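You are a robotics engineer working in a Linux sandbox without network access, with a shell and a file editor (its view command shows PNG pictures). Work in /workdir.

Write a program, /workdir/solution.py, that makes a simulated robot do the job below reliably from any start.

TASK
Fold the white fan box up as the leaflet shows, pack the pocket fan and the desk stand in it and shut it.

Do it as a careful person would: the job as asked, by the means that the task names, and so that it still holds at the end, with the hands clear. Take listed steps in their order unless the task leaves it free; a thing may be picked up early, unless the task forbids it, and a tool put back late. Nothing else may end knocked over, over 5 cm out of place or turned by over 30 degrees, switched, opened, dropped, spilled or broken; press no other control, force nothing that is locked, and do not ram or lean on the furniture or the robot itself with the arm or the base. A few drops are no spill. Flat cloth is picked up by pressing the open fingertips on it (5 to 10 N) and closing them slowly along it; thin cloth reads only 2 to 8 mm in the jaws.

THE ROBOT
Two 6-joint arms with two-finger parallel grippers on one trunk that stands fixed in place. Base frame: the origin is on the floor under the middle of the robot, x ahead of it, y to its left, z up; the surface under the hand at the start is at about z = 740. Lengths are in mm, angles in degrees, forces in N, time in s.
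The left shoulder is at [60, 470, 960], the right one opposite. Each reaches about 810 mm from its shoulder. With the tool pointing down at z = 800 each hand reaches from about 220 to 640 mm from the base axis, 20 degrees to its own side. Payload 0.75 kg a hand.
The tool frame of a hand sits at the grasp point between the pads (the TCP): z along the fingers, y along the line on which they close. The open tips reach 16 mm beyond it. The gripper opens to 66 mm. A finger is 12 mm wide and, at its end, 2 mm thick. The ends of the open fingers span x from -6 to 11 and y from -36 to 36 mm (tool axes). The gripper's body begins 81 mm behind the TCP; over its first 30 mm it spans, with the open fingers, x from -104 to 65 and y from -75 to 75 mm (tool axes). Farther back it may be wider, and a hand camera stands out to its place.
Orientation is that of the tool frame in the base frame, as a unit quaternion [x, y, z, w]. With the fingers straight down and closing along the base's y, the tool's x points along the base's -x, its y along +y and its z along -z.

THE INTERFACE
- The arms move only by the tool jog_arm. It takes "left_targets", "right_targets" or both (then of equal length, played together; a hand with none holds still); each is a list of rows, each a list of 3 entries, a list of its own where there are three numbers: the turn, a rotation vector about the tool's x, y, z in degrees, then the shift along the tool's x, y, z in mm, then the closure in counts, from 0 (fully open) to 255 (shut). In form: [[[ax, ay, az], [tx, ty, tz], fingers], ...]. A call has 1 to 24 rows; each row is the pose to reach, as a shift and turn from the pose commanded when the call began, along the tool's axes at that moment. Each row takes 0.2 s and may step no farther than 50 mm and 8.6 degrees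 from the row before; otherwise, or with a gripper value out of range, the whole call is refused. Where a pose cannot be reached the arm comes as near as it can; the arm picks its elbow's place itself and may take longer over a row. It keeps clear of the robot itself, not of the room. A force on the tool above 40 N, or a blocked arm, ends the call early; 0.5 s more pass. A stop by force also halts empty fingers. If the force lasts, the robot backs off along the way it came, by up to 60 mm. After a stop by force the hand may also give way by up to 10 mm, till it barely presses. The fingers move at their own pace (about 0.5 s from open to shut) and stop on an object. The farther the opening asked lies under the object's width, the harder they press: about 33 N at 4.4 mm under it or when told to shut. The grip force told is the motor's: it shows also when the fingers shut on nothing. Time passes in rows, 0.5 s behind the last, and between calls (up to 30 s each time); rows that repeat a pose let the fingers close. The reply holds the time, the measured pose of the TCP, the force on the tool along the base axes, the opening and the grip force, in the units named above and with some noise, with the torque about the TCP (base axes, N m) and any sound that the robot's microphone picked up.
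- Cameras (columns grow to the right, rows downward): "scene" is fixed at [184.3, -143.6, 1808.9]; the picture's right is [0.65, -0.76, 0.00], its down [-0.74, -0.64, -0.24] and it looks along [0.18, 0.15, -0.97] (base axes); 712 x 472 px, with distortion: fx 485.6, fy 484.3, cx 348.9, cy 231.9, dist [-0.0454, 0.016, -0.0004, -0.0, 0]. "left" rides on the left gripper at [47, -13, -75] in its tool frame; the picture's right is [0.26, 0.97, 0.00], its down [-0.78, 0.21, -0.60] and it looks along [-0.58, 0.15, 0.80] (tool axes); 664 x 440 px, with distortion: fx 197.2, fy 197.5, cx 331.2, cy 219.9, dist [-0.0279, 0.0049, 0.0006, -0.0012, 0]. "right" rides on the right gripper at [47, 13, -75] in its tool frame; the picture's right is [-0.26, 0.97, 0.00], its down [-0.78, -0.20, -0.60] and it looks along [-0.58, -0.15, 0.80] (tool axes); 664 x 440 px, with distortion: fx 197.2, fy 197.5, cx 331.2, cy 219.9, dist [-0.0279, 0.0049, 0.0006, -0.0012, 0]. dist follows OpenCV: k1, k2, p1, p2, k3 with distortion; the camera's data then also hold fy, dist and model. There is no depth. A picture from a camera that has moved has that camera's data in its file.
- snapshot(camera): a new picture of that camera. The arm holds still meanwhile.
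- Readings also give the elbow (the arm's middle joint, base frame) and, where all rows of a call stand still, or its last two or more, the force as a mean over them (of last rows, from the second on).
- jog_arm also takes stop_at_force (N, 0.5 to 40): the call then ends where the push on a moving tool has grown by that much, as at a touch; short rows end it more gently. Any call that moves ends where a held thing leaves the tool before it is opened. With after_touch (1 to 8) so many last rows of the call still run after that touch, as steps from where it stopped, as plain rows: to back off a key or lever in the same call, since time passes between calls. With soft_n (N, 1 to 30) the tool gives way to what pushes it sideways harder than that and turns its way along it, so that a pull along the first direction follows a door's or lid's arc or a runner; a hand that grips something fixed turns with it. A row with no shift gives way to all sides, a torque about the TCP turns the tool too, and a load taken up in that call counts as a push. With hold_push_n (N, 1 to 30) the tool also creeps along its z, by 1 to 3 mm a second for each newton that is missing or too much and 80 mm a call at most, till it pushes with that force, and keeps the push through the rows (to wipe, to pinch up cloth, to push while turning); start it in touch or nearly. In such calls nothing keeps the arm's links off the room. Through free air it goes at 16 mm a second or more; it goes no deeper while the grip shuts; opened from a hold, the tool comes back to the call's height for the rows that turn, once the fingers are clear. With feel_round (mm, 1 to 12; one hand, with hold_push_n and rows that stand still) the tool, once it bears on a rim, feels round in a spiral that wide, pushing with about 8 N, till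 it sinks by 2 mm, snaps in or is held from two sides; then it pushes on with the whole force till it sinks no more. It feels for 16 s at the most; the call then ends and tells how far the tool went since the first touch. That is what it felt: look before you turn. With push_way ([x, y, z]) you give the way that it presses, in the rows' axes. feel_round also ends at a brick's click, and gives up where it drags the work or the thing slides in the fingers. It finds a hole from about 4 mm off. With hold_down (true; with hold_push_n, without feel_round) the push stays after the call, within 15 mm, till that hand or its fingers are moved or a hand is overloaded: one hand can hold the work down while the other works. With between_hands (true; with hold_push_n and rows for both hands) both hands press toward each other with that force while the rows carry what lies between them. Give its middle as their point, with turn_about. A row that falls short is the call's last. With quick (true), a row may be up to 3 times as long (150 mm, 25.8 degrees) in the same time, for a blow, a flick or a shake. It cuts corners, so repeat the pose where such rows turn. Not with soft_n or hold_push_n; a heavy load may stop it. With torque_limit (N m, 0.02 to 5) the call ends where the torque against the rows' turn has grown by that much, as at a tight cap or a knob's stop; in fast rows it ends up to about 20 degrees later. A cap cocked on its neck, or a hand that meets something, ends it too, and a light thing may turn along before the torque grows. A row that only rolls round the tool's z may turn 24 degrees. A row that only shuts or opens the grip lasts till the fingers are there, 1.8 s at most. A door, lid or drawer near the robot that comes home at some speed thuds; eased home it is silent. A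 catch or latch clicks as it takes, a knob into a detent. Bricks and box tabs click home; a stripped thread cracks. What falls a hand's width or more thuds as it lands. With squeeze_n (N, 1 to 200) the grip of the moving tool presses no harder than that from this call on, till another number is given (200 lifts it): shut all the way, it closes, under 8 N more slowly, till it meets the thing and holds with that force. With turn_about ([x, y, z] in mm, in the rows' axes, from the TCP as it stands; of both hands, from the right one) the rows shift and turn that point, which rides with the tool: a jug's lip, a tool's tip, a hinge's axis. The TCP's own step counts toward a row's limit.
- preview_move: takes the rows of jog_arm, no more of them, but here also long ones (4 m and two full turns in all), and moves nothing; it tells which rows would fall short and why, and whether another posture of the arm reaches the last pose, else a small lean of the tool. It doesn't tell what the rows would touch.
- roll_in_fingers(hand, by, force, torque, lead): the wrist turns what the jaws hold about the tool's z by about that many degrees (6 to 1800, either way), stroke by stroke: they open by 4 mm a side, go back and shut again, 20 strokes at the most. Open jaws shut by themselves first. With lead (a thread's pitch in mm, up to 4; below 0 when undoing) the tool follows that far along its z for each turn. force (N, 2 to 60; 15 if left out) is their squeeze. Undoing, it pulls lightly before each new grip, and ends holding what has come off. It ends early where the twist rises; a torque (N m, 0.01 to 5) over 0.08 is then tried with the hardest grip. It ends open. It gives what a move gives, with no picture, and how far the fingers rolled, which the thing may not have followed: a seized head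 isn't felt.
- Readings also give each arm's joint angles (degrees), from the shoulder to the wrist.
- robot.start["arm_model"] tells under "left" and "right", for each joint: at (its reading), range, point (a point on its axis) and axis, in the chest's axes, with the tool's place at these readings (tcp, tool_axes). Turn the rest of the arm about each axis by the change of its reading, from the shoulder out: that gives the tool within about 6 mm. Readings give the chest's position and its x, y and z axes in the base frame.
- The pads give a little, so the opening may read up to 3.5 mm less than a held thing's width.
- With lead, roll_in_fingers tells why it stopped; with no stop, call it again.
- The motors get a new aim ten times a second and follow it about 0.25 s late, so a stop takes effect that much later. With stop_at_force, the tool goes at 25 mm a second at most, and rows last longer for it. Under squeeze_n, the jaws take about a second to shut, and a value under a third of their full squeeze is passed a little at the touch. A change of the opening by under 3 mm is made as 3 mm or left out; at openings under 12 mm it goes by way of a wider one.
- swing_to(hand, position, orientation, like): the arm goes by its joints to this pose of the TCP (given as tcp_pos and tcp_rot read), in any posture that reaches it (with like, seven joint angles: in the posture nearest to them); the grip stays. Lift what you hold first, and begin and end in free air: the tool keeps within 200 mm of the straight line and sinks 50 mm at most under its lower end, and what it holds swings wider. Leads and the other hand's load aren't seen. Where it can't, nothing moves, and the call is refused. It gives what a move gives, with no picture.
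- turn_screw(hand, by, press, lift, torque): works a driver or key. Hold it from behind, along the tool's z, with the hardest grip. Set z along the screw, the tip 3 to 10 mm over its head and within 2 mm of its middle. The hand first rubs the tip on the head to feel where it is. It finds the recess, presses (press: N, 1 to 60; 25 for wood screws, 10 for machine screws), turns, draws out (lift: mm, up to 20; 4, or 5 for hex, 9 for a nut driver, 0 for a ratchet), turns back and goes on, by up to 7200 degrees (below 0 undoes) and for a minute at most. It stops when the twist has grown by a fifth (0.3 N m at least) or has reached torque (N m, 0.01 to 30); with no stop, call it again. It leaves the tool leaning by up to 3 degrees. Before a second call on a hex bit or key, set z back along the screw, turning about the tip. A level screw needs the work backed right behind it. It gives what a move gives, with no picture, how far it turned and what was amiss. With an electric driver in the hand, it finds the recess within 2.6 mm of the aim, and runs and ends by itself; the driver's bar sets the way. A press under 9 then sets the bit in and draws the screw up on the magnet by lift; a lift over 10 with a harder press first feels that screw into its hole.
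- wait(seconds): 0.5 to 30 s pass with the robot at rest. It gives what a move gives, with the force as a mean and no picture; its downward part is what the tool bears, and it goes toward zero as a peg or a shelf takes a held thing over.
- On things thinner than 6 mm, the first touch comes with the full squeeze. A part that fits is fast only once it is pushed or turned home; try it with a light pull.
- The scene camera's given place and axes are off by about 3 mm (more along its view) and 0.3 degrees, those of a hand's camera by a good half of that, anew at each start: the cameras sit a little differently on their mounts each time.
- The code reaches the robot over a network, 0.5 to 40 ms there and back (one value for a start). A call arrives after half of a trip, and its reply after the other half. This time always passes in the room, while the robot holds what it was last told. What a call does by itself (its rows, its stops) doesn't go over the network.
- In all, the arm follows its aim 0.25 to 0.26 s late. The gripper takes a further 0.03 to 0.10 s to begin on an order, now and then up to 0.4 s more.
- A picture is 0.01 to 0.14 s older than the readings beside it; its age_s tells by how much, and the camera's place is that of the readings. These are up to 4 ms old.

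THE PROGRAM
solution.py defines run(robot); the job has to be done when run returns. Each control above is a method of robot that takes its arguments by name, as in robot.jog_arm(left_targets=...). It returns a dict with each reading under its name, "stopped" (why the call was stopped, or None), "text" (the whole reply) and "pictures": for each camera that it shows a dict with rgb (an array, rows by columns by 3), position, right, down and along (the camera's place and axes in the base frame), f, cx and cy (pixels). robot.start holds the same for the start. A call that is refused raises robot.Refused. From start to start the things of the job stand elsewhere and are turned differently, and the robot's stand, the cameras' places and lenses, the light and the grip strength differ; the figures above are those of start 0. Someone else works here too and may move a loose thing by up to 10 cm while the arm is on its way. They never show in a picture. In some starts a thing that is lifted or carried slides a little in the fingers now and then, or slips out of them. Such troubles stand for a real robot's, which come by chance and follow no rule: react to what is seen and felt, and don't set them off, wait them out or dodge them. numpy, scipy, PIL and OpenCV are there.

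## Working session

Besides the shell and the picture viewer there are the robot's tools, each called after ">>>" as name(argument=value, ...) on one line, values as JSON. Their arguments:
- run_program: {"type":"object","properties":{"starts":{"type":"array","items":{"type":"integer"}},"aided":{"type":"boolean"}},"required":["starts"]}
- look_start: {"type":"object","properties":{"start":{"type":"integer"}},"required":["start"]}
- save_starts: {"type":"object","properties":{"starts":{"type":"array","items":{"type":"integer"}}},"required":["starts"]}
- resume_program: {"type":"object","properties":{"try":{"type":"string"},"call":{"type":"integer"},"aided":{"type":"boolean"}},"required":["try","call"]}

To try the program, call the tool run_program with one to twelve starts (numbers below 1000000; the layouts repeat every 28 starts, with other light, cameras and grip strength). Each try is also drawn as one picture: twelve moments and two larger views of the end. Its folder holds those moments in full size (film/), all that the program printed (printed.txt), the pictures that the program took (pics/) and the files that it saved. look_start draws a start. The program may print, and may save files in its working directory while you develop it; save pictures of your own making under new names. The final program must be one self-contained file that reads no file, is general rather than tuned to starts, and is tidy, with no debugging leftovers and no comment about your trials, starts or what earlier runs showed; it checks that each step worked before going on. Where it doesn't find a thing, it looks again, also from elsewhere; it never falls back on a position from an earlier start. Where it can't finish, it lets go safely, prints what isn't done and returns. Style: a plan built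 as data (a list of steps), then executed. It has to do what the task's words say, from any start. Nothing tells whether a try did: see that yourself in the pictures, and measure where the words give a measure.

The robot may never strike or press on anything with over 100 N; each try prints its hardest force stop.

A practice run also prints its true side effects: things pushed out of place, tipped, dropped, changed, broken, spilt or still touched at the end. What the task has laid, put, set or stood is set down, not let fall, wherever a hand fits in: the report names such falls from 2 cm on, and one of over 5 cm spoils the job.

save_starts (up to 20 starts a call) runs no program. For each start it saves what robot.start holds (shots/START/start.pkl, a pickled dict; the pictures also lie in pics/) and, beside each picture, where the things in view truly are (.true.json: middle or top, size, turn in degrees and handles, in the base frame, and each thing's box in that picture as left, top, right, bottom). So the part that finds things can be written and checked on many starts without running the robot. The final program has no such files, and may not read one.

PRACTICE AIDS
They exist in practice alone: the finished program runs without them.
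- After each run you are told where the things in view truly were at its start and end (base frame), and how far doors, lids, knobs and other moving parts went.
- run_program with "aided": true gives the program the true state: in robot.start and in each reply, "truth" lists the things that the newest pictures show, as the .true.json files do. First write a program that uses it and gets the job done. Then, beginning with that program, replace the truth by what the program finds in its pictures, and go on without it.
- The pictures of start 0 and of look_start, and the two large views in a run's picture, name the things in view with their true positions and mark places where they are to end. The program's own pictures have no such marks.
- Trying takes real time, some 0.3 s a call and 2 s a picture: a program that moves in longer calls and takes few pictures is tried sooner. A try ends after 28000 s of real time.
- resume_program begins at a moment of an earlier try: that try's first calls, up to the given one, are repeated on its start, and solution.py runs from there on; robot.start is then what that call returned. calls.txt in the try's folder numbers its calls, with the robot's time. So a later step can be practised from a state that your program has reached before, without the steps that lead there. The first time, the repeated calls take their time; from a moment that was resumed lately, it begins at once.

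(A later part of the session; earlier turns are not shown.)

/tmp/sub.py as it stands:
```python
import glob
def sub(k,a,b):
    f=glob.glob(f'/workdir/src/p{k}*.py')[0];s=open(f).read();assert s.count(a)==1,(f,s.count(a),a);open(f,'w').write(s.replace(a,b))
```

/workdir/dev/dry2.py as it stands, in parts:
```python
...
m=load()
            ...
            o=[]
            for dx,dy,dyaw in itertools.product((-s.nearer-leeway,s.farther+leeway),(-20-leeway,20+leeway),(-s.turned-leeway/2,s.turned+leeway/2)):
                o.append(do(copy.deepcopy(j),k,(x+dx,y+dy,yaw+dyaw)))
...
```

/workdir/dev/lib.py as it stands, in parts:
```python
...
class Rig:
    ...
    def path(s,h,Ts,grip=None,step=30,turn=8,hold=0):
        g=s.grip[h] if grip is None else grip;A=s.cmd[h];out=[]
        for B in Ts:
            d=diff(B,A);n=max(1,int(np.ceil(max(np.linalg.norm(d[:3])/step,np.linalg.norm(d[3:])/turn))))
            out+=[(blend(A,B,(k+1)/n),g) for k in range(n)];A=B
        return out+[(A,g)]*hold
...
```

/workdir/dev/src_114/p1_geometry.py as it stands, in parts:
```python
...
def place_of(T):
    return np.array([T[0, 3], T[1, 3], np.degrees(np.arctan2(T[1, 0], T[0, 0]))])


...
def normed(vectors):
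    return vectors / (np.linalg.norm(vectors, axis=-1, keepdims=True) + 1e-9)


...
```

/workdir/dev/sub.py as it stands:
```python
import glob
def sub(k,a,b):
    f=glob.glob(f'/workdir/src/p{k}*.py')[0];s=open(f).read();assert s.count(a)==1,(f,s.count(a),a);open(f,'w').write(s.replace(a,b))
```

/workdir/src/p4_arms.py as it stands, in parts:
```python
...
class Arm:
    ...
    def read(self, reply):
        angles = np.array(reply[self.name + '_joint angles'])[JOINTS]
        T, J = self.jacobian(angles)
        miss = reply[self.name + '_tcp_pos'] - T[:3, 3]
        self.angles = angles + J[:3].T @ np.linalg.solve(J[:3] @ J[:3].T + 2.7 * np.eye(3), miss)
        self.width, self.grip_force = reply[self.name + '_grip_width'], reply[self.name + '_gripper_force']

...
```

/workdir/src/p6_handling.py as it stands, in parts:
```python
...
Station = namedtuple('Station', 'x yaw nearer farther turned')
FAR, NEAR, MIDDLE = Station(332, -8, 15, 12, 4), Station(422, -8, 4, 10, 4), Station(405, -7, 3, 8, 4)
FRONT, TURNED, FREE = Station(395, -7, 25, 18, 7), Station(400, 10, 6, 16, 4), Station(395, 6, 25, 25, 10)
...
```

```bash
cd /workdir; python3 - <<'E'
import sys;sys.path.insert(0,'dev')
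from sub import sub
sub(6,'''    for leeway in (0, 3, 6, 15):
        dx, dy, dyaw = place_of(job.box) - place
        if max(-dx - station.nearer, dx - station.farther, abs(dy) - 20, 2 * (abs(dyaw) - station.turned)) <= leeway:
            return
''','''    for leeway in (1.1, 1.6, 2.2, 4):
        dx, dy, dyaw = place_of(job.box) - place
        if np.linalg.norm([max(-dx / station.nearer, dx / station.farther), dy / 20, dyaw / station.turned]) <= leeway:
            return
''')
E
python3 - <<'E'
s=open('/workdir/dev/dry2.py').read()
s=s.replace("itertools.product((-s.nearer-leeway,s.farther+leeway),(-20-leeway,20+leeway),(-s.turned-leeway/2,s.turned+leeway/2))","[leeway*m.normed(np.array(d,float))*(s.farther if d[0]>0 else s.nearer,20,s.turned) for d in ((1,0,0),(1,-1,-1),(1,0,-1),(1,1,1),(1,0,1),(1,1,-1),(0,0,-1),(0,0,1),(-1,1,-1),(0,1,-1))]")
open('/workdir/dev/dry2.py','w').write(s)
E
ulimit -v 2500000; export OMP_NUM_THREADS=1; time python3 dev/dry2.py 1.1 | sed 's/x[0-9]*//g'
```

```text
2 e44s64+5 e35s67+15 e39s65+15 e53s60 e50s61 e47s63+5 e42s65+15 e56s58 e51s60 e46s63 | e48s62
3 e58s57 e65s54 e61s55 e52s60 e56s58 e57s57 e65s54 e57s57 e60s56 e59s57 | e61s56
4 e45s60 e36s64 e38s63 e56s55 e53s57 e45s60 e39s63 e58s54 e49s59 e47s59 | e50s58
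5 e63s55 e69s52 e66s53 e58s57 e61s56 e62s55 e69s52 e62s55 e64s54 e63s55 | e66s53
6 e43s64 e52s59 e46s62 e47s62+5 e42s64 e49s61+5 e49s60 e43s63 e42s64 e50s61+5 | e46s62
7 e61s54 e63s55 e62s54 e58s56 e62s54 e57s56 e63s53 e64s53 e59s55 e58s56 | e64s53
8 e37s63 e42s65+15 e43s65+15 e55s55 e52s57 e38s63 e42s64+10 e61s52 e52s56 e44s60 | e49s58
9 e63s55 e72s51 e68s52 e57s57 e60s56 e65s54 e73s50 e62s55 e72s51 e68s52 | e68s52
10 e61s59 e59s59 e63s57 e66s56 e61s58 e68s55 e67s56 e64s57 e74s52 e71s54 | e66s56
11 e79s47 e75s44 e76s46 e83s48 e84s47 e80s47 e78s44 e87s46 e87s45 e83s46 | e84s45
12 e63s48 e60s49 e63s48 e71s48 e67s47 e68s47 e66s46 e72s46 e75s45 e71s46 | e69s45
13 e52s51 e48s53 e51s52 e62s48 e58s49 e57s51 e55s50 e63s46 e66s49 e61s52 | e59s48
14 e52s57 e61s53 e64s51 e39s63 e38s64 e64s51 e67s50 e38s63 e74s47 e70s49 | e61s53
15 e67s50 e64s51 e68s50 e72s47 e69s49 e72s48 e70s48 e72s48 e75s46 e75s46 | e71s48
16 e65s51 e63s52 e65s51 e66s53 e68s52 e70s50 e69s49 e71s51 e78s46 e74s48 | e72s48
17 e58s55 e58s54 e63s52 e63s52 e56s55 e67s50 e68s49 e60s54 e74s47 e72s48 | e64s51
18 e45s63+15 e42s63+5 e46s62+10 e46s64+20 e49s63+20 e50s61+15 e45s61+5 e47s63+15 e42s62+5 e46s62+10 | e48s61+10
19 e48s55 e51s53 e42s58 e50s54 e56s50 e36s61 e44s57 e63s47 e45s56 e37s60 | e54s51
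20 e76s47 e85s42 e82s43 e71s49 e72s48 e80s45 e88s41 e73s47 e86s41 e83s43 | e82s43
real	0m54.982s
user	0m54.937s
sys	0m0.032s
```

```bash
cd /workdir; sed -i 's/Station(332, -8, 15, 12, 4)/Station(332, -5, 15, 12, 4)/' src/p6*.py; ulimit -v 2500000; export OMP_NUM_THREADS=1; python3 dev/dry2.py 1.1 2 | sed 's/x[0-9]*//g'; python3 dev/fantest.py fan 110_start26 108_start24 104_start17; python3 dev/fantest.py stand 110_start26 108_start24 104_start17 104_start19;  dev/go ""
```

```text
2 e47s62 e43s64+5 e46s63+5 e58s57 e55s58 e49s61 e45s63 e61s56 e57s58 e52s60 | e54s59
110_start26 32 2 0.62 0.84/0.98 e 3 | 0.85/0.98 e 3 | 0.60/1.00 e 2 | 0.70/0.71 e 7 | 0.84/0.98 e 3
110_start26 579 1 0.97 0.96/0.97 e 1 | 0.84/0.97 e 1 | 0.37/0.97 e 3 | 0.52/0.72 e 4 | 0.96/0.97 e 1
110_start26 581 1 0.80 0.80/0.80 e 1 | 0.78/0.80 e 1 | 0.47/0.80 e 2 | 0.42/0.68 e 3 | 0.80/0.80 e 1
110_start26 583 1 0.55 0.71/0.78 e 1 | 0.69/0.78 e 1 | 0.35/0.71 e13 | 0.40/0.63 e 2 | 0.71/0.78 e 1
108_start24 32 2 0.67 0.80/0.80 e10 | 0.75/0.80 e10 | 0.63/0.80 e11 | 0.71/0.63 e13 | 0.80/0.80 e11
104_start17 32 2 0.79 0.95/1.00 e 4 | 0.89/1.00 e 4 | 0.53/1.00 e 4 | 0.49/0.63 e 4 | 0.95/1.00 e 4
104_start17 572 1 0.97 0.96/0.97 e 5 | 0.88/0.97 e 4 | 0.40/0.97 e 4 | 0.50/0.67 e 6 | 0.96/0.97 e 4
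104_start17 574 1 0.87 0.88/0.89 e 6 | 0.87/0.89 e 6 | 0.51/0.86 e 4 | 0.34/0.65 e 7 | 0.88/0.89 e 6
104_start17 576 1 0.68 0.57/0.77 e 7 | 0.73/0.77 e 7 | 0.48/0.79 e 7 | 0.34/0.60 e 8 | 0.65/0.79 e 6
110_start26 35 2 0.95 1.00 e 1 | 1.00 e 1 | 1.00 e 3 | 0.92 e 1 | 1.00 e 1
110_start26 46 1 1.00 1.00 e 3 | 1.00 e 3 | 0.99 e 3 | 0.61 e 4 | 1.00 e 3
110_start26 48 1 1.00 1.00 e 3 | 1.00 e 3 | 1.00 e 4 | 0.72 e 3 | 1.00 e 3
110_start26 50 1 1.00 1.00 e 2 | 0.03 e123 | 0.95 e 3 | 0.61 e 3 | 1.00 e 3
110_start26 607 1 1.00 1.00 e 1 | 1.00 e 1 | 0.99 e 2 | 0.72 e 3 | 1.00 e 1
110_start26 609 1 1.00 1.00 e 1 | 1.00 e 1 | 0.97 e 1 | 0.70 e 1 | 1.00 e 1
110_start26 611 1 1.00 1.00 e 2 | 1.00 e 2 | 0.95 e 1 | 0.80 e 1 | 1.00 e 0
108_start24 35 2 1.00 1.00 e 9 | 1.00 e 9 | 1.00 e 9 | 0.87 e 9 | 1.00 e 9
104_start17 35 2 1.00 1.00 e 1 | 1.00 e 1 | 1.00 e 2 | 0.75 e 0 | 1.00 e 1
104_start17 600 1 1.00 1.00 e 2 | 1.00 e 2 | 1.00 e 2 | 0.64 e 2 | 1.00 e 2
104_start17 602 1 1.00 1.00 e 2 | 1.00 e 2 | 1.00 e 1 | 0.70 e 2 | 1.00 e 2
104_start17 604 1 1.00 1.00 e 2 | 0.99 e 2 | 0.99 e 2 | 0.53 e 3 | 1.00 e 2
104_start19 35 2 0.96 1.00 e 4 | 1.00 e 4 | 1.00 e 4 | 0.94 e 5 | 1.00 e 4
104_start19 634 1 1.00 1.00 e 4 | 1.00 e 4 | 0.99 e 4 | 0.81 e 5 | 1.00 e 4
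104_start19 636 1 1.00 1.00 e 4 | 1.00 e 4 | 0.96 e 5 | 0.88 e 4 | 1.00 e 4
104_start19 638 1 1.00 1.00 e 3 | 1.00 e 4 | 0.96 e 3 | 0.96 e 3 | 1.00 e 4
```

>>> run_program(starts=[56,58,130,138,134,122], aided=true)

```text
start 56: the program ran to its end; ended at 1029 s after 668 calls; force stops 0; side effects: none; picture: runs/117_start56/film.png
truly, at the start (base frame, mm): white fan box middle [358.0, 27.0, 741.0], turned 155.0 degrees; pocket fan middle [408.0, 374.0, 751.0], turned -42.0 degrees; white fan box inside top [357.0, 25.0, 743.0], turned 155.0 degrees; white fan box lid middle [284.0, -133.0, 741.0], turned to -0.0 degrees (shut 90.0, open 0.0); white fan box back wall middle [320.0, -56.0, 741.0], turned to -0.0 degrees (shut 90.0, open 0.0); white fan box inner wall middle [421.0, 163.0, 741.0], turned to -0.0 degrees (shut 90.0, open 0.0); white fan box wall top middle [408.0, 136.0, 741.0], turned to -0.0 degrees (shut 90.0, open 0.0); white fan box right front ear middle [257.0, 173.0, 741.0], turned to -0.0 degrees (shut 90.0, open 0.0); white fan box left lid wing middle [411.0, -196.0, 741.0], turned to 0.0 degrees (shut 90.0, open 0.0); white fan box lid flap middle [250.0, -207.0, 741.0], turned to -0.0 degrees (shut 90.0, open 0.0); white fan box front wall middle [396.0, 109.0, 741.0], turned to -0.0 degrees (shut 90.0, open 0.0); white fan box left back ear middle [459.0, -119.0, 741.0], turned to 0.0 degrees (shut 90.0, open 0.0); white fan box right side middle [219.0, 91.0, 741.0], turned to 0.0 degrees (shut 90.0, open 0.0); white fan box left side middle [497.0, -38.0, 741.0], turned to 0.0 degrees (shut 90.0, open 0.0); white fan box right back ear middle [181.0, 9.0, 741.0], turned to 0.0 degrees (shut 90.0,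 open 0.0); white fan box left front ear middle [534.0, 44.0, 741.0], turned to -0.0 degrees (shut 90.0, open 0.0)
truly, at the end (base frame, mm): white fan box middle [408.0, 26.0, 741.0], turned -169.0 degrees; white fan box wall top middle [397.0, 86.0, 795.0], turned to 89.3 degrees (shut 90.0, open 0.0); white fan box front wall middle [396.0, 90.0, 768.0], turned to 89.5 degrees (shut 90.0, open 0.0); white fan box inner wall middle [398.0, 83.0, 769.0], turned to 89.9 degrees (shut 90.0, open 0.0); white fan box lid flap middle [398.0, 78.0, 766.0], turned to 84.4 degrees (shut 90.0, open 0.0); white fan box right back ear middle [324.0, -52.0, 768.0], turned to 89.5 degrees (shut 90.0, open 0.0); white fan box lid middle [409.0, 19.0, 791.0], turned to 95.4 degrees (shut 90.0, open 0.0); white fan box back wall middle [420.0, -38.0, 768.0], turned to 87.8 degrees (shut 90.0, open 0.0)
truly, parts that move: white fan box lid turns from 90 (shut) to 0 (open) degrees: -0 at the start, -0.1 to 95.4 on the way, 95.4 at the end; white fan box back wall turns from 90 (shut) to 0 (open) degrees: -0 at the start, -0.1 to 90.6 on the way, 87.8 at the end; white fan box inner wall turns from 90 (shut) to 0 (open) degrees: -0 at the start, -0 to 135.9 on the way, 89.9 at the end; white fan box wall top turns from 90 (shut) to 0 (open) degrees: -0 at the start, -0 to 94.5 on the way, 89.3 at the end; white fan box right front ear turns from 90 (shut) to 0 (open) degrees: -0 at the start, -26.3 to 151.7 on the way, 89.6 at the end; white fan box left lid wing turns from 90 (shut) to 0 (open) degrees: 0 at the start, 0 to 172 on the way, 98.9 at the end; white fan box lid flap turns from 90 (shut) to 0 (open) degrees: -0 at the start, -0 to 116 on the way, 84.4 at the end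; white fan box front wall turns from 90 (shut) to 0 (open) degrees: -0 at the start, -0.1 to 90.6 on the way, 89.5 at the end

start 58: the program ran to its end; ended at 1037 s after 668 calls; force stops 0; side effects: none; picture: runs/117_start58/film.png
truly, at the start (base frame, mm): white fan box middle [375.0, -26.0, 741.0], turned -167.0 degrees; pocket fan middle [323.0, 261.0, 751.0], turned -120.0 degrees; white fan box inside top [376.0, -28.0, 743.0], turned -167.0 degrees; desk stand middle [458.0, -394.0, 748.0], turned 88.0 degrees; white fan box wall top middle [347.0, 91.0, 741.0], turned to -0.0 degrees (shut 90.0, open 0.0); white fan box inner wall middle [340.0, 120.0, 741.0], turned to -0.0 degrees (shut 90.0, open 0.0); white fan box front wall middle [354.0, 62.0, 741.0], turned to -0.0 degrees (shut 90.0, open 0.0); white fan box lid middle [416.0, -197.0, 741.0], turned to -0.0 degrees (shut 90.0, open 0.0); white fan box right lid wing middle [279.0, -233.0, 741.0], turned to 0.0 degrees (shut 90.0, open 0.0); white fan box lid flap middle [435.0, -276.0, 741.0], turned to -0.0 degrees (shut 90.0, open 0.0); white fan box back wall middle [396.0, -114.0, 741.0], turned to -0.0 degrees (shut 90.0, open 0.0); white fan box right back ear middle [247.0, -149.0, 741.0], turned to 0.0 degrees (shut 90.0, open 0.0); white fan box right front ear middle [205.0, 26.0, 741.0], turned to -0.0 degrees (shut 90.0, open 0.0); white fan box left front ear middle [503.0, 97.0, 741.0], turned to -0.0 degrees (shut 90.0, open 0.0); white fan box right side middle [226.0, -62.0, 741.0], turned to 0.0 degrees (shut 90.0, open 0.0); white fan box left side middle [524.0, 10.0, 741.0], turned to 0.0 degrees (shut 90.0, open 0.0)
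truly, at the end (base frame, mm): white fan box middle [398.0, 30.0, 741.0], turned -170.0 degrees; white fan box wall top middle [387.0, 90.0, 795.0], turned to 89.9 degrees (shut 90.0, open 0.0); white fan box front wall middle [387.0, 93.0, 768.0], turned to 89.5 degrees (shut 90.0, open 0.0); white fan box inner wall middle [388.0, 86.0, 769.0], turned to 89.3 degrees (shut 90.0, open 0.0); white fan box right back ear middle [313.0, -47.0, 768.0], turned to 89.5 degrees (shut 90.0, open 0.0); white fan box lid middle [399.0, 23.0, 791.0], turned to 95.4 degrees (shut 90.0, open 0.0); white fan box back wall middle [409.0, -34.0, 768.0], turned to 87.8 degrees (shut 90.0, open 0.0); white fan box right side middle [273.0, 8.0, 768.0], turned to 89.8 degrees (shut 90.0, open 0.0); white fan box right lid wing middle [280.0, 4.0, 772.0], turned to 94.8 degrees (shut 90.0, open 0.0)
truly, parts that move: white fan box wall top turns from 90 (shut) to 0 (open) degrees: -0 at the start, -0 to 94.1 on the way, 89.9 at the end; white fan box inner wall turns from 90 (shut) to 0 (open) degrees: -0 at the start, -0 to 128 on the way, 89.3 at the end; white fan box front wall turns from 90 (shut) to 0 (open) degrees: -0 at the start, -0.1 to 90.6 on the way, 89.5 at the end; white fan box lid turns from 90 (shut) to 0 (open) degrees: -0 at the start, -0.1 to 95.4 on the way, 95.4 at the end; white fan box right lid wing turns from 90 (shut) to 0 (open) degrees: 0 at the start, 0 to 166.8 on the way, 94.8 at the end; white fan box lid flap turns from 90 (shut) to 0 (open) degrees: -0 at the start, -0 to 117.5 on the way, 84.4 at the end; white fan box back wall turns from 90 (shut) to 0 (open) degrees: -0 at the start, -0.1 to 90.5 on the way, 87.8 at the end; white fan box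 right back ear turns from 90 (shut) to 0 (open) degrees: 0 at the start, -21.8 to 160.5 on the way, 89.5 at the end

start 130: the program ran to its end; ended at 1127 s after 725 calls; force stops 0; side effects: none; picture: runs/117_start130/film.png
truly, at the start (base frame, mm): white fan box middle [392.0, 46.0, 741.0], turned 157.0 degrees; pocket fan middle [364.0, 386.0, 751.0], turned 12.0 degrees; white fan box inside top [391.0, 44.0, 743.0], turned 157.0 degrees; desk stand middle [379.0, -304.0, 748.0], turned -30.0 degrees; white fan box lid middle [325.0, -117.0, 741.0], turned to -0.0 degrees (shut 90.0, open 0.0); white fan box right front ear middle [285.0, 187.0, 741.0], turned to -0.0 degrees (shut 90.0, open 0.0); white fan box back wall middle [357.0, -38.0, 741.0], turned to -0.0 degrees (shut 90.0, open 0.0); white fan box lid flap middle [293.0, -192.0, 741.0], turned to -0.0 degrees (shut 90.0, open 0.0); white fan box inner wall middle [450.0, 184.0, 741.0], turned to -0.0 degrees (shut 90.0, open 0.0); white fan box wall top middle [438.0, 157.0, 741.0], turned to -0.0 degrees (shut 90.0, open 0.0); white fan box left lid wing middle [454.0, -174.0, 741.0], turned to 0.0 degrees (shut 90.0, open 0.0); white fan box front wall middle [427.0, 130.0, 741.0], turned to -0.0 degrees (shut 90.0, open 0.0); white fan box right lid wing middle [193.0, -66.0, 741.0], turned to 0.0 degrees (shut 90.0, open 0.0); white fan box right side middle [251.0, 104.0, 741.0], turned to 0.0 degrees (shut 90.0, open 0.0); white fan box left back ear middle [499.0, -96.0, 741.0], turned to 0.0 degrees (shut 90.0, open 0.0); white fan box right back ear middle [216.0, 21.0, 741.0], turned to 0.0 degrees (shut 90.0, open 0.0)
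truly, at the end (base frame, mm): white fan box middle [404.0, 31.0, 741.0], turned -168.0 degrees; white fan box wall top middle [392.0, 91.0, 795.0], turned to 88.1 degrees (shut 90.0, open 0.0); white fan box front wall middle [391.0, 94.0, 768.0], turned to 89.5 degrees (shut 90.0, open 0.0); white fan box inner wall middle [392.0, 87.0, 769.0], turned to 91.1 degrees (shut 90.0, open 0.0); white fan box lid flap middle [393.0, 82.0, 766.0], turned to 84.4 degrees (shut 90.0, open 0.0); white fan box right back ear middle [321.0, -48.0, 768.0], turned to 89.5 degrees (shut 90.0, open 0.0); white fan box lid middle [405.0, 24.0, 791.0], turned to 95.4 degrees (shut 90.0, open 0.0); white fan box back wall middle [417.0, -33.0, 768.0], turned to 87.8 degrees (shut 90.0, open 0.0)
truly, parts that move: white fan box lid turns from 90 (shut) to 0 (open) degrees: -0 at the start, -0.1 to 95.4 on the way, 95.4 at the end; white fan box right front ear turns from 90 (shut) to 0 (open) degrees: -0 at the start, -22.7 to 152.3 on the way, 89.6 at the end; white fan box back wall turns from 90 (shut) to 0 (open) degrees: -0 at the start, -0.2 to 90.6 on the way, 87.8 at the end; white fan box lid flap turns from 90 (shut) to 0 (open) degrees: -0 at the start, -0 to 116.4 on the way, 84.4 at the end; white fan box inner wall turns from 90 (shut) to 0 (open) degrees: -0 at the start, -0 to 135.3 on the way, 91.1 at the end; white fan box wall top turns from 90 (shut) to 0 (open) degrees: -0 at the start, -0 to 92.3 on the way, 88.1 at the end; white fan box left lid wing turns from 90 (shut) to 0 (open) degrees: 0 at the start, 0 to 169.3 on the way, 97.6 at the end; white fan box front wall turns from 90 (shut) to 0 (open) degrees: -0 at the start, -0.1 to 90.7 on the way,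 89.5 at the end

start 138: the program ran to its end; ended at 1064 s after 681 calls; force stops 0; side effects: none; picture: runs/117_start138/film.png
truly, at the start (base frame, mm): white fan box middle [351.0, 115.0, 741.0], turned 172.0 degrees; pocket fan middle [359.0, 373.0, 751.0], turned 18.0 degrees; white fan box inside top [351.0, 113.0, 743.0], turned 172.0 degrees; desk stand middle [255.0, -240.0, 748.0], turned 155.0 degrees; white fan box inner wall middle [373.0, 263.0, 741.0], turned to -0.0 degrees (shut 90.0, open 0.0); white fan box wall top middle [369.0, 234.0, 741.0], turned to -0.0 degrees (shut 90.0, open 0.0); white fan box lid middle [325.0, -60.0, 741.0], turned to -0.0 degrees (shut 90.0, open 0.0); white fan box back wall middle [337.0, 25.0, 741.0], turned to -0.0 degrees (shut 90.0, open 0.0); white fan box front wall middle [364.0, 205.0, 741.0], turned to -0.0 degrees (shut 90.0, open 0.0); white fan box right lid wing middle [184.0, -42.0, 741.0], turned to 0.0 degrees (shut 90.0, open 0.0); white fan box right front ear middle [213.0, 226.0, 741.0], turned to -0.0 degrees (shut 90.0, open 0.0); white fan box lid flap middle [313.0, -140.0, 741.0], turned to -0.0 degrees (shut 90.0, open 0.0); white fan box right back ear middle [186.0, 48.0, 741.0], turned to 0.0 degrees (shut 90.0, open 0.0); white fan box left lid wing middle [464.0, -83.0, 741.0], turned to 0.0 degrees (shut 90.0, open 0.0); white fan box right side middle [199.0, 137.0, 741.0], turned to 0.0 degrees (shut 90.0, open 0.0); white fan box left back ear middle [489.0, 3.0, 741.0], turned to 0.0 degrees (shut 90.0, open 0.0)
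truly, at the end (base frame, mm): white fan box middle [399.0, 30.0, 741.0], turned -169.0 degrees; white fan box wall top middle [387.0, 90.0, 795.0], turned to 89.8 degrees (shut 90.0, open 0.0); white fan box front wall middle [387.0, 93.0, 768.0], turned to 89.5 degrees (shut 90.0, open 0.0); white fan box inner wall middle [388.0, 86.0, 769.0], turned to 89.4 degrees (shut 90.0, open 0.0); white fan box lid flap middle [389.0, 82.0, 766.0], turned to 84.4 degrees (shut 90.0, open 0.0); white fan box right back ear middle [314.0, -48.0, 768.0], turned to 89.5 degrees (shut 90.0, open 0.0); white fan box lid middle [400.0, 23.0, 791.0], turned to 95.4 degrees (shut 90.0, open 0.0); white fan box back wall middle [411.0, -34.0, 768.0], turned to 87.8 degrees (shut 90.0, open 0.0); white fan box right side middle [274.0, 7.0, 768.0], turned to 89.8 degrees (shut 90.0, open 0.0); white fan box right lid wing middle [282.0, 3.0, 772.0], turned to 97.1 degrees (shut 90.0, open 0.0)
truly, parts that move: white fan box inner wall turns from 90 (shut) to 0 (open) degrees: -0 at the start, -0 to 130.3 on the way, 89.4 at the end; white fan box wall top turns from 90 (shut) to 0 (open) degrees: -0 at the start, -0.8 to 94 on the way, 89.8 at the end; white fan box lid turns from 90 (shut) to 0 (open) degrees: -0 at the start, -0.2 to 95.4 on the way, 95.4 at the end; white fan box back wall turns from 90 (shut) to 0 (open) degrees: -0 at the start, -0.3 to 90.6 on the way, 87.8 at the end; white fan box front wall turns from 90 (shut) to 0 (open) degrees: -0 at the start, -0.1 to 90.6 on the way, 89.5 at the end; white fan box right lid wing turns from 90 (shut) to 0 (open) degrees: 0 at the start, 0 to 169.4 on the way, 97.1 at the end; white fan box right front ear turns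 from 90 (shut) to 0 (open) degrees: -0 at the start, -23.4 to 150.5 on the way, 89.6 at the end; white fan box lid flap turns from 90 (shut) to 0 (open) degrees: -0 at the start, -0 to 116.1 on the way, 84.4 at the end

start 134: the program ran to its end; ended at 766 s after 522 calls; force stops 2, the hardest at 49 N; side effects: none; picture: runs/117_start134/film.png
truly, at the start (base frame, mm): white fan box middle [445.0, 54.0, 741.0], turned 167.0 degrees; pocket fan middle [448.0, 418.0, 751.0], turned 18.0 degrees; white fan box inside top [445.0, 53.0, 743.0], turned 167.0 degrees; desk stand middle [614.0, -264.0, 748.0], turned 168.0 degrees; white fan box inner wall middle [479.0, 201.0, 741.0], turned to -0.0 degrees (shut 90.0, open 0.0); white fan box wall top middle [472.0, 172.0, 741.0], turned to -0.0 degrees (shut 90.0, open 0.0); white fan box front wall middle [466.0, 143.0, 741.0], turned to -0.0 degrees (shut 90.0, open 0.0); white fan box right front ear middle [316.0, 176.0, 741.0], turned to -0.0 degrees (shut 90.0, open 0.0); white fan box right lid wing middle [268.0, -89.0, 741.0], turned to 0.0 degrees (shut 90.0, open 0.0); white fan box right back ear middle [276.0, 0.0, 741.0], turned to 0.0 degrees (shut 90.0, open 0.0); white fan box lid middle [406.0, -118.0, 741.0], turned to -0.0 degrees (shut 90.0, open 0.0); white fan box right side middle [296.0, 88.0, 741.0], turned to 0.0 degrees (shut 90.0, open 0.0); white fan box back wall middle [425.0, -34.0, 741.0], turned to -0.0 degrees (shut 90.0, open 0.0); white fan box left front ear middle [615.0, 108.0, 741.0], turned to -0.0 degrees (shut 90.0, open 0.0); white fan box lid flap middle [388.0, -197.0, 741.0], turned to -0.0 degrees (shut 90.0, open 0.0); white fan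 box left side middle [595.0, 20.0, 741.0], turned to 0.0 degrees (shut 90.0, open 0.0)
truly, at the end (base frame, mm): white fan box middle [399.0, 28.0, 742.0], turned 168.0 degrees; pocket fan middle [448.0, 418.0, 751.0], turned 18.0 degrees; white fan box inside top [399.0, 26.0, 743.0], turned 168.0 degrees; desk stand middle [477.0, -392.0, 748.0], turned 168.0 degrees; white fan box lid flap middle [347.0, -224.0, 742.0], turned to 0.0 degrees (shut 90.0, open 0.0); white fan box wall top middle [420.0, 131.0, 780.0], turned to 32.4 degrees (shut 90.0, open 0.0); white fan box lid middle [364.0, -145.0, 742.0], turned to -0.0 degrees (shut 90.0, open 0.0); white fan box inner wall middle [416.0, 110.0, 797.0], turned to 73.1 degrees (shut 90.0, open 0.0); white fan box right front ear middle [315.0, 110.0, 769.0], turned to 83.7 degrees (shut 90.0, open 0.0); white fan box front wall middle [416.0, 110.0, 759.0], turned to 41.1 degrees (shut 90.0, open 0.0); white fan box right lid wing middle [224.0, -119.0, 742.0], turned to 0.0 degrees (shut 90.0, open 0.0); white fan box left lid wing middle [502.0, -176.0, 742.0], turned to 0.0 degrees (shut 90.0, open 0.0); white fan box right side middle [274.0, 53.0, 768.0], turned to 87.3 degrees (shut 90.0, open 0.0); white fan box back wall middle [381.0, -61.0, 742.0], turned to -0.0 degrees (shut 90.0, open 0.0); white fan box left front ear middle [508.0, 70.0, 769.0], turned to 83.8 degrees (shut 90.0, open 0.0); white fan box right back ear middle [290.0, -12.0, 769.0], turned to 90.8 degrees (shut 90.0, open 0.0)
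truly, parts that move: white fan box inner wall turns from 90 (shut) to 0 (open) degrees: -0 at the start, -0 to 127.8 on the way, 73.1 at the end; white fan box wall top turns from 90 (shut) to 0 (open) degrees: -0 at the start, -1.1 to 78.2 on the way, 32.4 at the end; white fan box front wall turns from 90 (shut) to 0 (open) degrees: -0 at the start, -0.1 to 90.6 on the way, 41.1 at the end; white fan box right front ear turns from 90 (shut) to 0 (open) degrees: -0 at the start, -26.1 to 151.1 on the way, 83.7 at the end; white fan box right lid wing turns from 90 (shut) to 0 (open) degrees: 0 at the start, 0 to 0 on the way, 0 at the end; white fan box right back ear turns from 90 (shut) to 0 (open) degrees: 0 at the start, -26 to 160.1 on the way, 90.8 at the end; white fan box lid turns from 90 (shut) to 0 (open) degrees: -0 at the start, -0 to 0.4 on the way, -0 at the end; white fan box right side turns from 90 (shut) to 0 (open) degrees: 0 at the start, -0.1 to 145.6 on the way, 87.3 at the end

start 122: the program ran to its end; ended at 1092 s after 704 calls; force stops 0; side effects: none; picture: runs/117_start122/film.png
truly, at the start (base frame, mm): white fan box middle [415.0, 102.0, 741.0], turned 169.0 degrees; pocket fan middle [430.0, 436.0, 751.0], turned -28.0 degrees; white fan box inside top [415.0, 101.0, 743.0], turned 169.0 degrees; desk stand middle [379.0, -247.0, 748.0], turned 49.0 degrees; white fan box right lid wing middle [243.0, -48.0, 741.0], turned to 0.0 degrees (shut 90.0, open 0.0); white fan box inner wall middle [443.0, 250.0, 741.0], turned to -0.0 degrees (shut 90.0, open 0.0); white fan box wall top middle [437.0, 221.0, 741.0], turned to -0.0 degrees (shut 90.0, open 0.0); white fan box right front ear middle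 [281.0, 219.0, 741.0], turned to -0.0 degrees (shut 90.0, open 0.0); white fan box lid middle [383.0, -71.0, 741.0], turned to -0.0 degrees (shut 90.0, open 0.0); white fan box front wall middle [432.0, 192.0, 741.0], turned to -0.0 degrees (shut 90.0, open 0.0); white fan box right back ear middle [248.0, 42.0, 741.0], turned to 0.0 degrees (shut 90.0, open 0.0); white fan box lid flap middle [368.0, -151.0, 741.0], turned to -0.0 degrees (shut 90.0, open 0.0); white fan box back wall middle [399.0, 13.0, 741.0], turned to -0.0 degrees (shut 90.0, open 0.0); white fan box right side middle [265.0, 131.0, 741.0], turned to 0.0 degrees (shut 90.0, open 0.0); white fan box left lid wing middle [522.0, -100.0, 741.0], turned to 0.0 degrees (shut 90.0, open 0.0); white fan box left front ear middle [582.0, 163.0, 741.0], turned to -0.0 degrees (shut 90.0, open 0.0)
truly, at the end (base frame, mm): white fan box middle [400.0, 29.0, 741.0], turned -170.0 degrees; white fan box wall top middle [389.0, 89.0, 795.0], turned to 89.7 degrees (shut 90.0, open 0.0); white fan box front wall middle [389.0, 93.0, 768.0], turned to 89.5 degrees (shut 90.0, open 0.0); white fan box inner wall middle [390.0, 86.0, 769.0], turned to 89.5 degrees (shut 90.0, open 0.0); white fan box lid flap middle [391.0, 81.0, 766.0], turned to 84.3 degrees (shut 90.0, open 0.0); white fan box right back ear middle [314.0, -47.0, 768.0], turned to 89.5 degrees (shut 90.0, open 0.0); white fan box lid middle [401.0, 22.0, 791.0], turned to 95.4 degrees (shut 90.0, open 0.0); white fan box back wall middle [411.0, -35.0, 768.0], turned to 87.8 degrees (shut 90.0, open 0.0); white fan box right side middle [275.0, 8.0, 768.0], turned to 89.8 degrees (shut 90.0, open 0.0); white fan box right lid wing middle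 [282.0, 4.0, 772.0], turned to 95.2 degrees (shut 90.0, open 0.0)
truly, parts that move: white fan box right lid wing turns from 90 (shut) to 0 (open) degrees: 0 at the start, 0 to 168 on the way, 95.2 at the end; white fan box inner wall turns from 90 (shut) to 0 (open) degrees: -0 at the start, -0 to 132.7 on the way, 89.5 at the end; white fan box wall top turns from 90 (shut) to 0 (open) degrees: -0 at the start, -0.1 to 94 on the way, 89.7 at the end; white fan box right front ear turns from 90 (shut) to 0 (open) degrees: -0 at the start, -25.7 to 150.7 on the way, 89.6 at the end; white fan box lid turns from 90 (shut) to 0 (open) degrees: -0 at the start, -0.3 to 95.4 on the way, 95.4 at the end; white fan box front wall turns from 90 (shut) to 0 (open) degrees: -0 at the start, -0.1 to 90.6 on the way, 89.5 at the end; white fan box right back ear turns from 90 (shut) to 0 (open) degrees: 0 at the start, -25.7 to 158.2 on the way, 89.5 at the end; white fan box lid flap turns from 90 (shut) to 0 (open) degrees: -0 at the start, -0 to 116.6 on the way, 84.3 at the end
```

```bash
cd /workdir; dev/s 117; ls runs | tail -9
```

```text
## 117_start122 DONE 0@0 1@39 2@59 3@125 4@178 5@209 6@228 7@247 8@265 9@280 10@295 11@333 12@356 13@404 14@449 15@485 16@536 17@580 18@609 19@632 20@653
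## 117_start130 DONE 0@0 1@39 2@61 3@143 4@197 5@226 6@246 7@265 8@294 9@309 10@324 11@363 12@386 13@408 14@453 15@490 16@539 17@602 18@629 19@653 20@674
## 117_start134 FAIL 0@0 1@39 2@61 3@114 4@169 5@198 6@216 7@235 8@253 9@268 10@268 11@306 12@329 13@377
   [13] 436 !! trouble press_tabs_home:401 the tabs did not click home
   [13] 459 !! trouble roll_front:360 stopped in row 2 (left hand): the force on the tool passed its limit at 46 N (the readings are from after the stop); the commanded pose is n
   [13] 483 !! trouble roll_front:360 stopped in row 1 (left hand): the force on the tool passed its limit at 49 N (the readings are from after the stop); the commanded pose is n
   [13] 512 !! trouble roll_front:369 the inner wall is not pinched against the front wall
   [13] 517 !! FAILED the inner wall is not pinched against the front wall
## 117_start138 DONE 0@0 1@39 2@63 3@117 4@168 5@197 6@215 7@234 8@256 9@271 10@286 11@323 12@346 13@368 14@414 15@450 16@498 17@558 18@587 19@609 20@630
## 117_start56 DONE 0@0 1@39 2@43 3@94 4@148 5@178 6@197 7@216 8@235 9@250 10@265 11@302 12@325 13@347 14@392 15@428 16@475 17@537 18@564 19@596 20@617
## 117_start58 DONE 0@0 1@39 2@60 3@111 4@164 5@194 6@213 7@232 8@250 9@265 10@280 11@325 12@348 13@370 14@415 15@453 16@501 17@545 18@573 19@596 20@617
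   [10] 299 !! trouble pinch_up:126 stopped in row 7 (left hand): the held thing left the tool; the commanded pose is now the measured one
114_start56
114_start57
114_start58
117_start122
117_start130
117_start134
117_start138
117_start56
117_start58
```

```bash
cd /workdir; W=210 dev/w 117_start134 352 440
```

```text
## runs/117_start134
352 survey:83 l:-2.0,109.8,170.1 e-2.0,-0.2,0.1 w66 p0,0,0 F-6,3,0 r:0.3,-110.8,170.7 e0.3,-0.8,0.7 w66 p0,0,0 F6,7,-3 |405,30,-9
355 survey  401.6,29.8,-8.7 d -0.1,-0.3,0.0 n602 s0.88 err -3.4,-0.2,0.3 front*=40/40 inner*=43/45
356 hold:9 r:-31.9,-9.3,114.2 e-1.9,-1.3,-1.7 w66 p0,0,0 F-4,-7,2 |405,30,-9
357 glance right 402.0,32.0,-8.7 d 0.0,2.2,0.0 n95 s0.93 err -3.0,2.0,0.3
358 hold:11 r:-30.4,-9.8,28.8 e-0.4,-1.7,-2.1 w6 p0,0,0 F-1,-1,3 |405,30,-9
359 hold:12 r:-30.1,-8.1,6.6 e-0.1,-0.0,0.8 w6 p0,0,-18 F-2,-7,27 |405,31,-9
360 lay_inner_over:332 l:32.3,168.1,126.1 e-1.2,-0.5,0.8 w66 p0,0,0 F-8,4,1 |405,31,-9
361 glance left 402.0,32.0,-8.7 d 0.0,0.0,-0.0 n49 s0.78 err -3.0,1.0,0.3
362 lay_inner_over:334 l:33.3,169.6,80.9 e-0.1,1.0,0.8 w66 p0,0,0 F2,-1,3 |405,31,-9
363 lay_inner_over:335 l:32.0,149.5,80.9 e-1.5,-1.4,1.2 w66 p0,-1,0 F-8,5,1 |405,31,-9 inner=50
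364 lay_inner_over:335 l:32.3,113.7,91.9 e-1.1,0.2,-0.4 w66 p0,-2,-1 F-7,6,0 |405,31,-9 inner=54 front=59
365 lay_inner_over:335 l:32.4,91.5,90.8 e-1.0,1.6,0.2 w66 p1,-2,-2 F-8,6,0 |405,31,-9 inner=61 rim=2 front=69
366 lay_inner_over:335 l:32.3,73.1,81.4 e-1.1,3.4,-0.8 w66 p1,-2,-4 F-7,7,1 |405,31,-9 inner=71 rim=3 front=78 Nfe=88 Ffe=88
367 lay_inner_over:335 l:32.5,64.3,72.7 e-0.9,1.0,-1.4 w66 p1,-3,-5 F-6,7,4 |405,31,-9 inner=79 front=82
368 lay_inner_over:335 l:32.6,59.4,64.1 e-0.9,0.9,-2.2 w66 p2,-2,-6 F-7,6,4 |405,31,-9 inner=87 rim=6 front=85
369 lay_inner_over:335 l:32.7,58.8,57.2 e-0.8,0.8,-1.4 w66 p2,-2,-5 F1,1,5 |405,31,-9 inner=95
370 lay_inner_over:335 l:32.7,59.6,49.8 e-0.7,0.7,-1.3 w66 p2,-1,-4 F-0,-2,6 |405,32,-9 inner=103 rim=8
371 crease_inner:342 |405,32,-9 inner=105
372 crease_inner:343 l:32.7,168.2,125.6 e-0.7,-0.3,0.3 w66 p0,0,0 F1,-1,-4 |405,32,-9 inner=61 rim=2 front=52 Nfe=86 Ffe=87
373 crease_inner:345 r:-30.7,-7.4,111.9 e-0.7,0.7,1.9 w6 p0,0,0 F-0,0,-6 |405,32,-9
374 survey:83 l:-1.0,109.6,169.9 e-1.0,-0.4,-0.1 w66 p0,0,0 F-5,2,0 r:-0.2,-109.0,172.1 e-0.2,1.0,2.1 w66 p0,0,0 F4,7,-2 |405,32,-9
377 survey  402.7,31.9,-8.8 d 0.7,0.0,-0.1 n607 s0.91 err -2.3,-0.1,0.2 front*=52/51 inner*=61/61 Nw=3/0
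377 == 13 roll the inner wall over till its tabs click
378 hold:9 r:-31.4,-9.4,114.2 e-1.4,-1.4,-1.7 w66 p0,0,0 F-4,-7,2 |405,32,-9
379 glance right 402.3,34.4,-8.6 d -0.8,2.4,0.1 n111 s0.89 err -2.7,2.4,0.4
380 hold:11 r:-31.2,-9.7,30.3 e-1.2,-1.6,-0.6 w6 p0,0,0 F-2,-3,3 |405,32,-9
381 hold:12 r:-31.5,-8.2,6.7 e-1.5,-0.1,0.8 w6 p0,0,-18 F-3,-8,27 |405,32,-9
382 lay_inner_over:332 l:31.7,163.6,125.0 e-1.8,0.6,-0.3 w66 p0,0,0 F-7,4,-0 |406,32,-9
383 glance left 402.3,34.4,-8.6 d 0.0,0.0,-0.0 n34 s0.92 err -3.7,2.4,0.4
384 lay_inner_over:334 l:31.9,164.3,87.2 e-1.6,1.3,0.6 w66 p0,0,0 F1,-1,3 |406,32,-9
385 lay_inner_over:335 l:31.5,120.5,86.1 e-2.0,-0.6,-0.1 w66 p0,-1,-0 F-7,6,1 |406,32,-9
386 lay_inner_over:335 l:32.9,102.9,86.6 e-0.5,0.5,0.1 w66 p1,-1,-1 F-9,6,2 |406,32,-9 inner=66 front=60
387 lay_inner_over:335 l:33.5,83.3,81.6 e0.0,2.2,-0.0 w66 p1,-2,-2 F-7,8,1 |406,32,-9 inner=73 front=71
388 lay_inner_over:335 l:33.5,66.1,69.5 e0.0,1.8,-1.3 w66 p1,-2,-4 F-7,8,3 |406,32,-9 inner=84 rim=5 front=82 Nfe=88 Ffe=89
389 lay_inner_over:335 l:33.4,62.7,60.8 e-0.0,2.2,-1.2 w66 p1,-2,-5 F-6,5,4 |406,32,-9 inner=93 rim=6 front=84
390 lay_inner_over:335 l:33.1,61.2,48.5 e-0.4,1.8,-0.5 w66 p1,-0,-5 F2,-1,7 |406,32,-9 inner=106 rim=8 front=87
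391 lay_inner_over:335 l:33.0,63.1,42.0 e-0.5,1.0,0.0 w66 p1,0,-4 F-0,-1,7 |406,32,-9 inner=116
392 roll_front:360 l:29.8,53.7,31.5 e-3.6,0.2,-2.2 w46 p-0,3,-5 F-7,3,5 r:-31.0,-7.0,6.5 e-1.0,1.1,0.6 w6 p0,-2,-19 F-2,-4,28 |406,33,-9 inner=126 rim=10 front=90
393 roll_front:360 l:29.6,53.1,28.5 e-3.8,-3.5,0.7 w39 p1,4,-5 F2,-6,9 r:-31.0,-6.9,6.5 e-1.0,1.1,0.6 w6 p0,-3,-19 F-2,-2,26 |406,33,-9 inner=128 rim=14 Nfe=90
394 roll_front:360 l:29.7,56.5,22.5 e-3.7,-2.7,-1.6 w35 p2,10,-7 F1,-8,10 r:-31.1,-6.9,6.7 e-1.1,1.2,0.8 w6 p1,-7,-19 F1,2,27 |406,33,-9 rim=25
395 roll_front:360 l:29.4,59.7,19.4 e-4.1,-1.5,-1.7 w31 p3,15,-8 F6,-14,10 r:-31.1,-6.8,6.8 e-1.1,1.3,0.9 w6 p1,-10,-20 F1,6,26 |406,34,-8 rim=34 Ns=87
396 roll_front:360 l:29.1,67.6,13.6 e-4.4,4.1,-5.0 w26 p4,19,-7 F1,-12,6 r:-31.2,-6.6,6.8 e-1.2,1.5,0.9 w6 p1,-13,-20 F-1,7,27 |406,34,-8 inner=124 rim=52
397 roll_front:360 l:28.7,68.6,12.9 e-4.8,3.0,-4.2 w23 p4,21,-4 F7,-19,-0 r:-31.3,-6.5,6.8 e-1.3,1.6,0.9 w6 p2,-16,-20 F-0,9,28 |406,34,-8 inner=122 rim=57
398 roll_front:365 l:26.7,66.0,13.0 e-6.7,0.3,-4.1 w9 p4,21,-4 F5,-18,-0 |406,38,-6
399 roll_front:367 l:26.4,66.4,12.6 e-0.3,0.4,-0.4 w9 p0,0,0 F10,-8,-2 r:-31.7,-5.8,6.7 e-1.7,2.2,0.8 w6 p0,0,-10 F-2,-3,16 |406,39,-6 inner=120 rim=59
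400 press_tabs_home:386 r:-31.7,-6.7,81.9 e-1.7,1.4,1.9 w6 p0,0,0 F-0,2,-6 |405,40,-7
401 press_tabs_home:387 r:-72.3,-10.2,93.8 e-2.3,-0.2,-1.2 w66 p0,0,0 F-2,-9,2 |404,41,-8
402 glance right 405.5,40.9,-7.0 d 2.2,6.9,1.6 n74 s0.79 err 1.5,-0.1,1.0
403 press_tabs_home:389 r:-70.3,-10.5,78.7 e-0.3,-0.5,-1.3 w46 p0,0,0 F-3,-5,1 |404,41,-8
404 press_tabs_home:391 r:-72.3,56.7,76.3 e-2.3,-0.3,0.3 w22 p0,0,0 F-2,-10,1 |404,41,-8
405 press_tabs_home:392 r:-71.9,54.0,56.7 e-1.9,-3.0,-2.3 w0 p0,0,0 F0,-1,3 |404,41,-8
406 press_tabs_home:395 l:24.9,61.0,12.4 e-1.4,2.6,-0.6 w9 p0,0,-8 F7,-6,3 r:-72.1,54.8,55.2 e-2.1,-2.2,-3.8 w0 p0,0,-10 F1,5,14 |403,42,-8
407 press_tabs_home:395 l:25.0,60.8,12.1 e-1.3,2.5,-1.0 w9 p0,0,-16 F-1,1,9 r:-72.2,54.5,54.3 e-2.1,-2.5,-4.7 w0 p0,0,-18 F0,3,22 |403,42,-8 inner=115 rim=65
408 press_tabs_home:395 l:24.8,61.3,10.2 e-1.4,2.9,-2.8 w9 p0,0,-21 F3,-1,13 r:-78.7,30.3,5.0 e-8.7,-26.7,-54.0 w0 p0,0,-24 F1,-1,5 |403,42,-8 inner=102 rim=78 Ns=89
409 press_tabs_home:395 l:23.7,61.2,7.5 e-2.5,2.8,-5.6 w9 p0,0,-25 F5,-4,15 r:-78.9,30.0,4.9 e-8.9,-27.0,-54.1 w0 p0,0,-27 F-0,-4,8 |403,42,-8
410 press_tabs_home:395 l:22.2,61.4,5.1 e-4.0,3.1,-8.0 w9 p0,0,-27 F10,-7,14 r:-78.9,30.0,4.8 e-8.9,-27.0,-54.2 w0 p0,0,-29 F0,1,10 |403,42,-8
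411 press_tabs_home:395 l:21.9,61.5,4.6 e-4.3,3.1,-8.4 w9 p0,0,-27 F7,-7,14 r:-79.0,30.1,4.8 e-9.0,-26.9,-54.2 w0 p0,0,-29 F-0,-0,11 |403,43,-8
412 press_tabs_home:395 l:21.8,61.6,4.4 e-4.5,3.2,-8.6 w9 p0,0,-27 F9,-7,14 r:-79.0,30.1,4.8 e-9.0,-26.9,-54.2 w0 p0,0,-29 F0,-1,11 |403,43,-8
413 press_tabs_home:398 l:20.2,63.5,5.7 e-6.0,5.2,-7.3 w9 p0,0,-8 F-0,-2,0 r:-77.6,37.2,11.9 e-7.5,-19.8,-47.1 w0 p0,0,-10 F-0,0,-2 |401,45,-9
414 press_tabs_home:399 l:23.2,61.3,8.9 e-3.0,2.9,-4.1 w9 p0,0,0 F2,-1,-4 r:-70.2,58.6,75.2 e-0.2,1.6,-0.8 w0 p0,0,0 F0,-1,-5 | 403,43,744,-10 tilt1 inner=104 rim=76
415 press_tabs_home:391 r:-71.1,54.2,73.7 e-1.1,0.3,-2.3 w0 p0,0,0 F3,13,-4 | 403,43,744,-10 tilt1
416 press_tabs_home:392 r:-72.0,52.6,57.1 e-1.9,-1.4,-1.9 w0 p0,0,0 F-0,1,2 | 403,43,744,-10 tilt2
417 press_tabs_home:395 l:22.0,62.3,7.5 e-4.3,4.0,-5.5 w9 p0,0,-8 F5,-5,0 r:-75.0,43.2,34.0 e-5.0,-10.8,-25.0 w0 p0,0,-10 F-0,-1,1 | 402,44,743,-9 tilt1
418 press_tabs_home:395 l:20.0,64.1,4.5 e-6.3,5.8,-8.5 w9 p0,0,-16 F0,-0,6 r:-76.7,34.6,17.1 e-6.7,-19.4,-41.9 w0 p0,0,-18 F-0,1,2 |401,46,-9
419 press_tabs_home:395 l:20.1,64.1,4.5 e-6.2,5.7,-8.5 w9 p0,0,-21 F2,-1,11 r:-78.4,28.2,5.1 e-8.4,-25.8,-53.9 w0 p0,0,-24 F-0,1,5 |401,46,-9
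420 press_tabs_home:395 l:20.0,64.1,3.8 e-6.3,5.8,-9.2 w9 p0,0,-25 F2,-3,15 r:-78.4,28.1,4.9 e-8.4,-25.9,-54.1 w0 p0,0,-27 F-0,-2,9 |401,46,-9
421 press_tabs_home:395 l:19.9,64.2,3.5 e-6.3,5.8,-9.5 w9 p0,0,-27 F2,-1,16 r:-78.3,28.1,4.9 e-8.3,-25.9,-54.1 w0 p0,0,-29 F-0,-4,10 |401,46,-9
422 press_tabs_home:395 l:19.9,64.2,3.5 e-6.3,5.8,-9.5 w9 p0,0,-27 F2,-1,17 r:-78.3,28.1,4.9 e-8.3,-25.9,-54.1 w0 p0,0,-29 F-1,-3,10 |401,46,-9
423 press_tabs_home:395 l:19.9,64.2,3.5 e-6.3,5.8,-9.5 w9 p0,0,-27 F2,-1,16 r:-78.3,28.1,4.9 e-8.3,-25.9,-54.1 w0 p0,0,-29 F-1,-3,10 |401,46,-9
424 press_tabs_home:398 l:20.0,64.4,4.2 e-6.2,6.0,-8.8 w9 p0,0,-8 F-4,2,0 r:-75.9,31.5,9.8 e-5.9,-22.5,-49.2 w0 p0,0,-10 F0,3,-4 |401,46,-9
425 press_tabs_home:399 l:23.5,62.5,7.5 e-2.7,4.2,-5.5 w9 p0,0,0 F3,-4,-3 r:-70.6,54.4,76.0 e-0.6,0.5,-0.0 w0 p0,0,0 F0,1,-5 | 403,45,744,-10 tilt1 inner=106 rim=74
426 press_tabs_home:391 r:-70.2,59.3,74.3 e-0.2,-0.7,-1.7 w0 p0,0,0 F-2,-11,2 | 403,45,744,-10 tilt1
427 press_tabs_home:392 r:-69.7,56.1,55.3 e0.3,-3.9,-3.7 w0 p0,0,0 F1,-3,2 | 404,44,744,-10 tilt1
428 press_tabs_home:395 l:22.1,64.0,5.9 e-4.1,5.6,-7.1 w9 p0,0,-8 F5,-4,0 r:-72.5,46.8,33.0 e-2.5,-13.2,-26.0 w0 p0,0,-10 F0,3,3 | 403,46,743,-10 tilt1
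429 press_tabs_home:395 l:19.8,65.9,3.5 e-6.4,7.5,-9.5 w9 p0,0,-16 F-3,2,6 r:-75.8,37.9,16.9 e-5.8,-22.1,-42.1 w0 p0,0,-18 F-1,-3,1 |401,48,-9
430 press_tabs_home:395 l:19.9,65.9,3.5 e-6.3,7.6,-9.5 w9 p0,0,-21 F-1,2,10 r:-78.0,31.6,5.2 e-8.0,-28.4,-53.8 w0 p0,0,-24 F-1,-6,5 |401,48,-9
431 press_tabs_home:395 l:20.1,65.9,3.3 e-6.1,7.6,-9.8 w9 p0,0,-25 F-1,1,16 r:-77.8,31.6,5.0 e-7.8,-28.4,-54.0 w0 p0,0,-27 F0,-1,9 |401,48,-9
432 press_tabs_home:395 l:20.1,66.0,3.3 e-6.2,7.6,-9.7 w9 p0,0,-27 F-0,1,17 r:-77.8,31.6,4.9 e-7.8,-28.4,-54.1 w0 p0,0,-29 F-0,-2,12 |401,48,-9
433 press_tabs_home:395 l:20.1,66.0,3.2 e-6.2,7.6,-9.8 w9 p0,0,-27 F-2,1,16 r:-77.8,31.7,4.9 e-7.8,-28.3,-54.1 w0 p0,0,-29 F-1,-2,13 |401,48,-9
434 press_tabs_home:395 l:20.1,66.0,3.2 e-6.2,7.6,-9.8 w9 p0,0,-27 F0,1,17 r:-77.8,31.6,4.9 e-7.8,-28.4,-54.1 w0 p0,0,-29 F-0,-2,12 |401,48,-9
435 press_tabs_home:398 l:21.3,64.8,4.8 e-4.9,6.4,-8.2 w9 p0,0,-8 F3,-2,0 r:-76.2,38.0,10.9 e-6.2,-22.0,-48.1 w0 p0,0,-10 F1,2,-4 |402,47,-10
436 press_tabs_home:399 l:22.8,63.9,6.0 e-3.4,5.5,-7.0 w9 p0,0,0 F-0,-0,-5 r:-70.3,60.9,75.9 e-0.3,0.9,-0.1 w0 p0,0,0 F0,0,-5 | 403,46,743,-10 tilt1
436 !! trouble press_tabs_home:401 the tabs did not click home
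437 let_go:45 l:26.8,65.2,9.4 e0.5,6.9,-3.6 w66 p0,0,0 F2,-0,-3 r:-74.7,62.4,77.5 e-4.6,2.5,1.6 w66 p0,0,0 F0,2,-5 |404,49,-11 inner=74 rim=43 front=57 Nfe=86 Ffe=86
438 let_go:45 l:17.4,56.3,92.9 e-1.0,0.3,0.3 w66 p0,0,0 F2,-1,-5 r:-91.8,35.6,119.9 e0.2,-0.7,0.7 w66 p0,0,0 F3,11,-3 |400,41,-10 front=52 Ns=87
439 let_go:45 l:17.0,55.0,168.9 e-1.4,-0.9,-1.1 w66 p0,0,0 F2,-2,-5 r:-91.7,37.1,171.7 e0.3,0.8,1.7 w66 p0,0,0 F0,2,-6 |400,41,-10
440 let_go:50 l:-139.6,344.6,225.8 e-158.0,288.7,55.8 w66 p0,0,0 F4,-2,2 |400,41,-10
```

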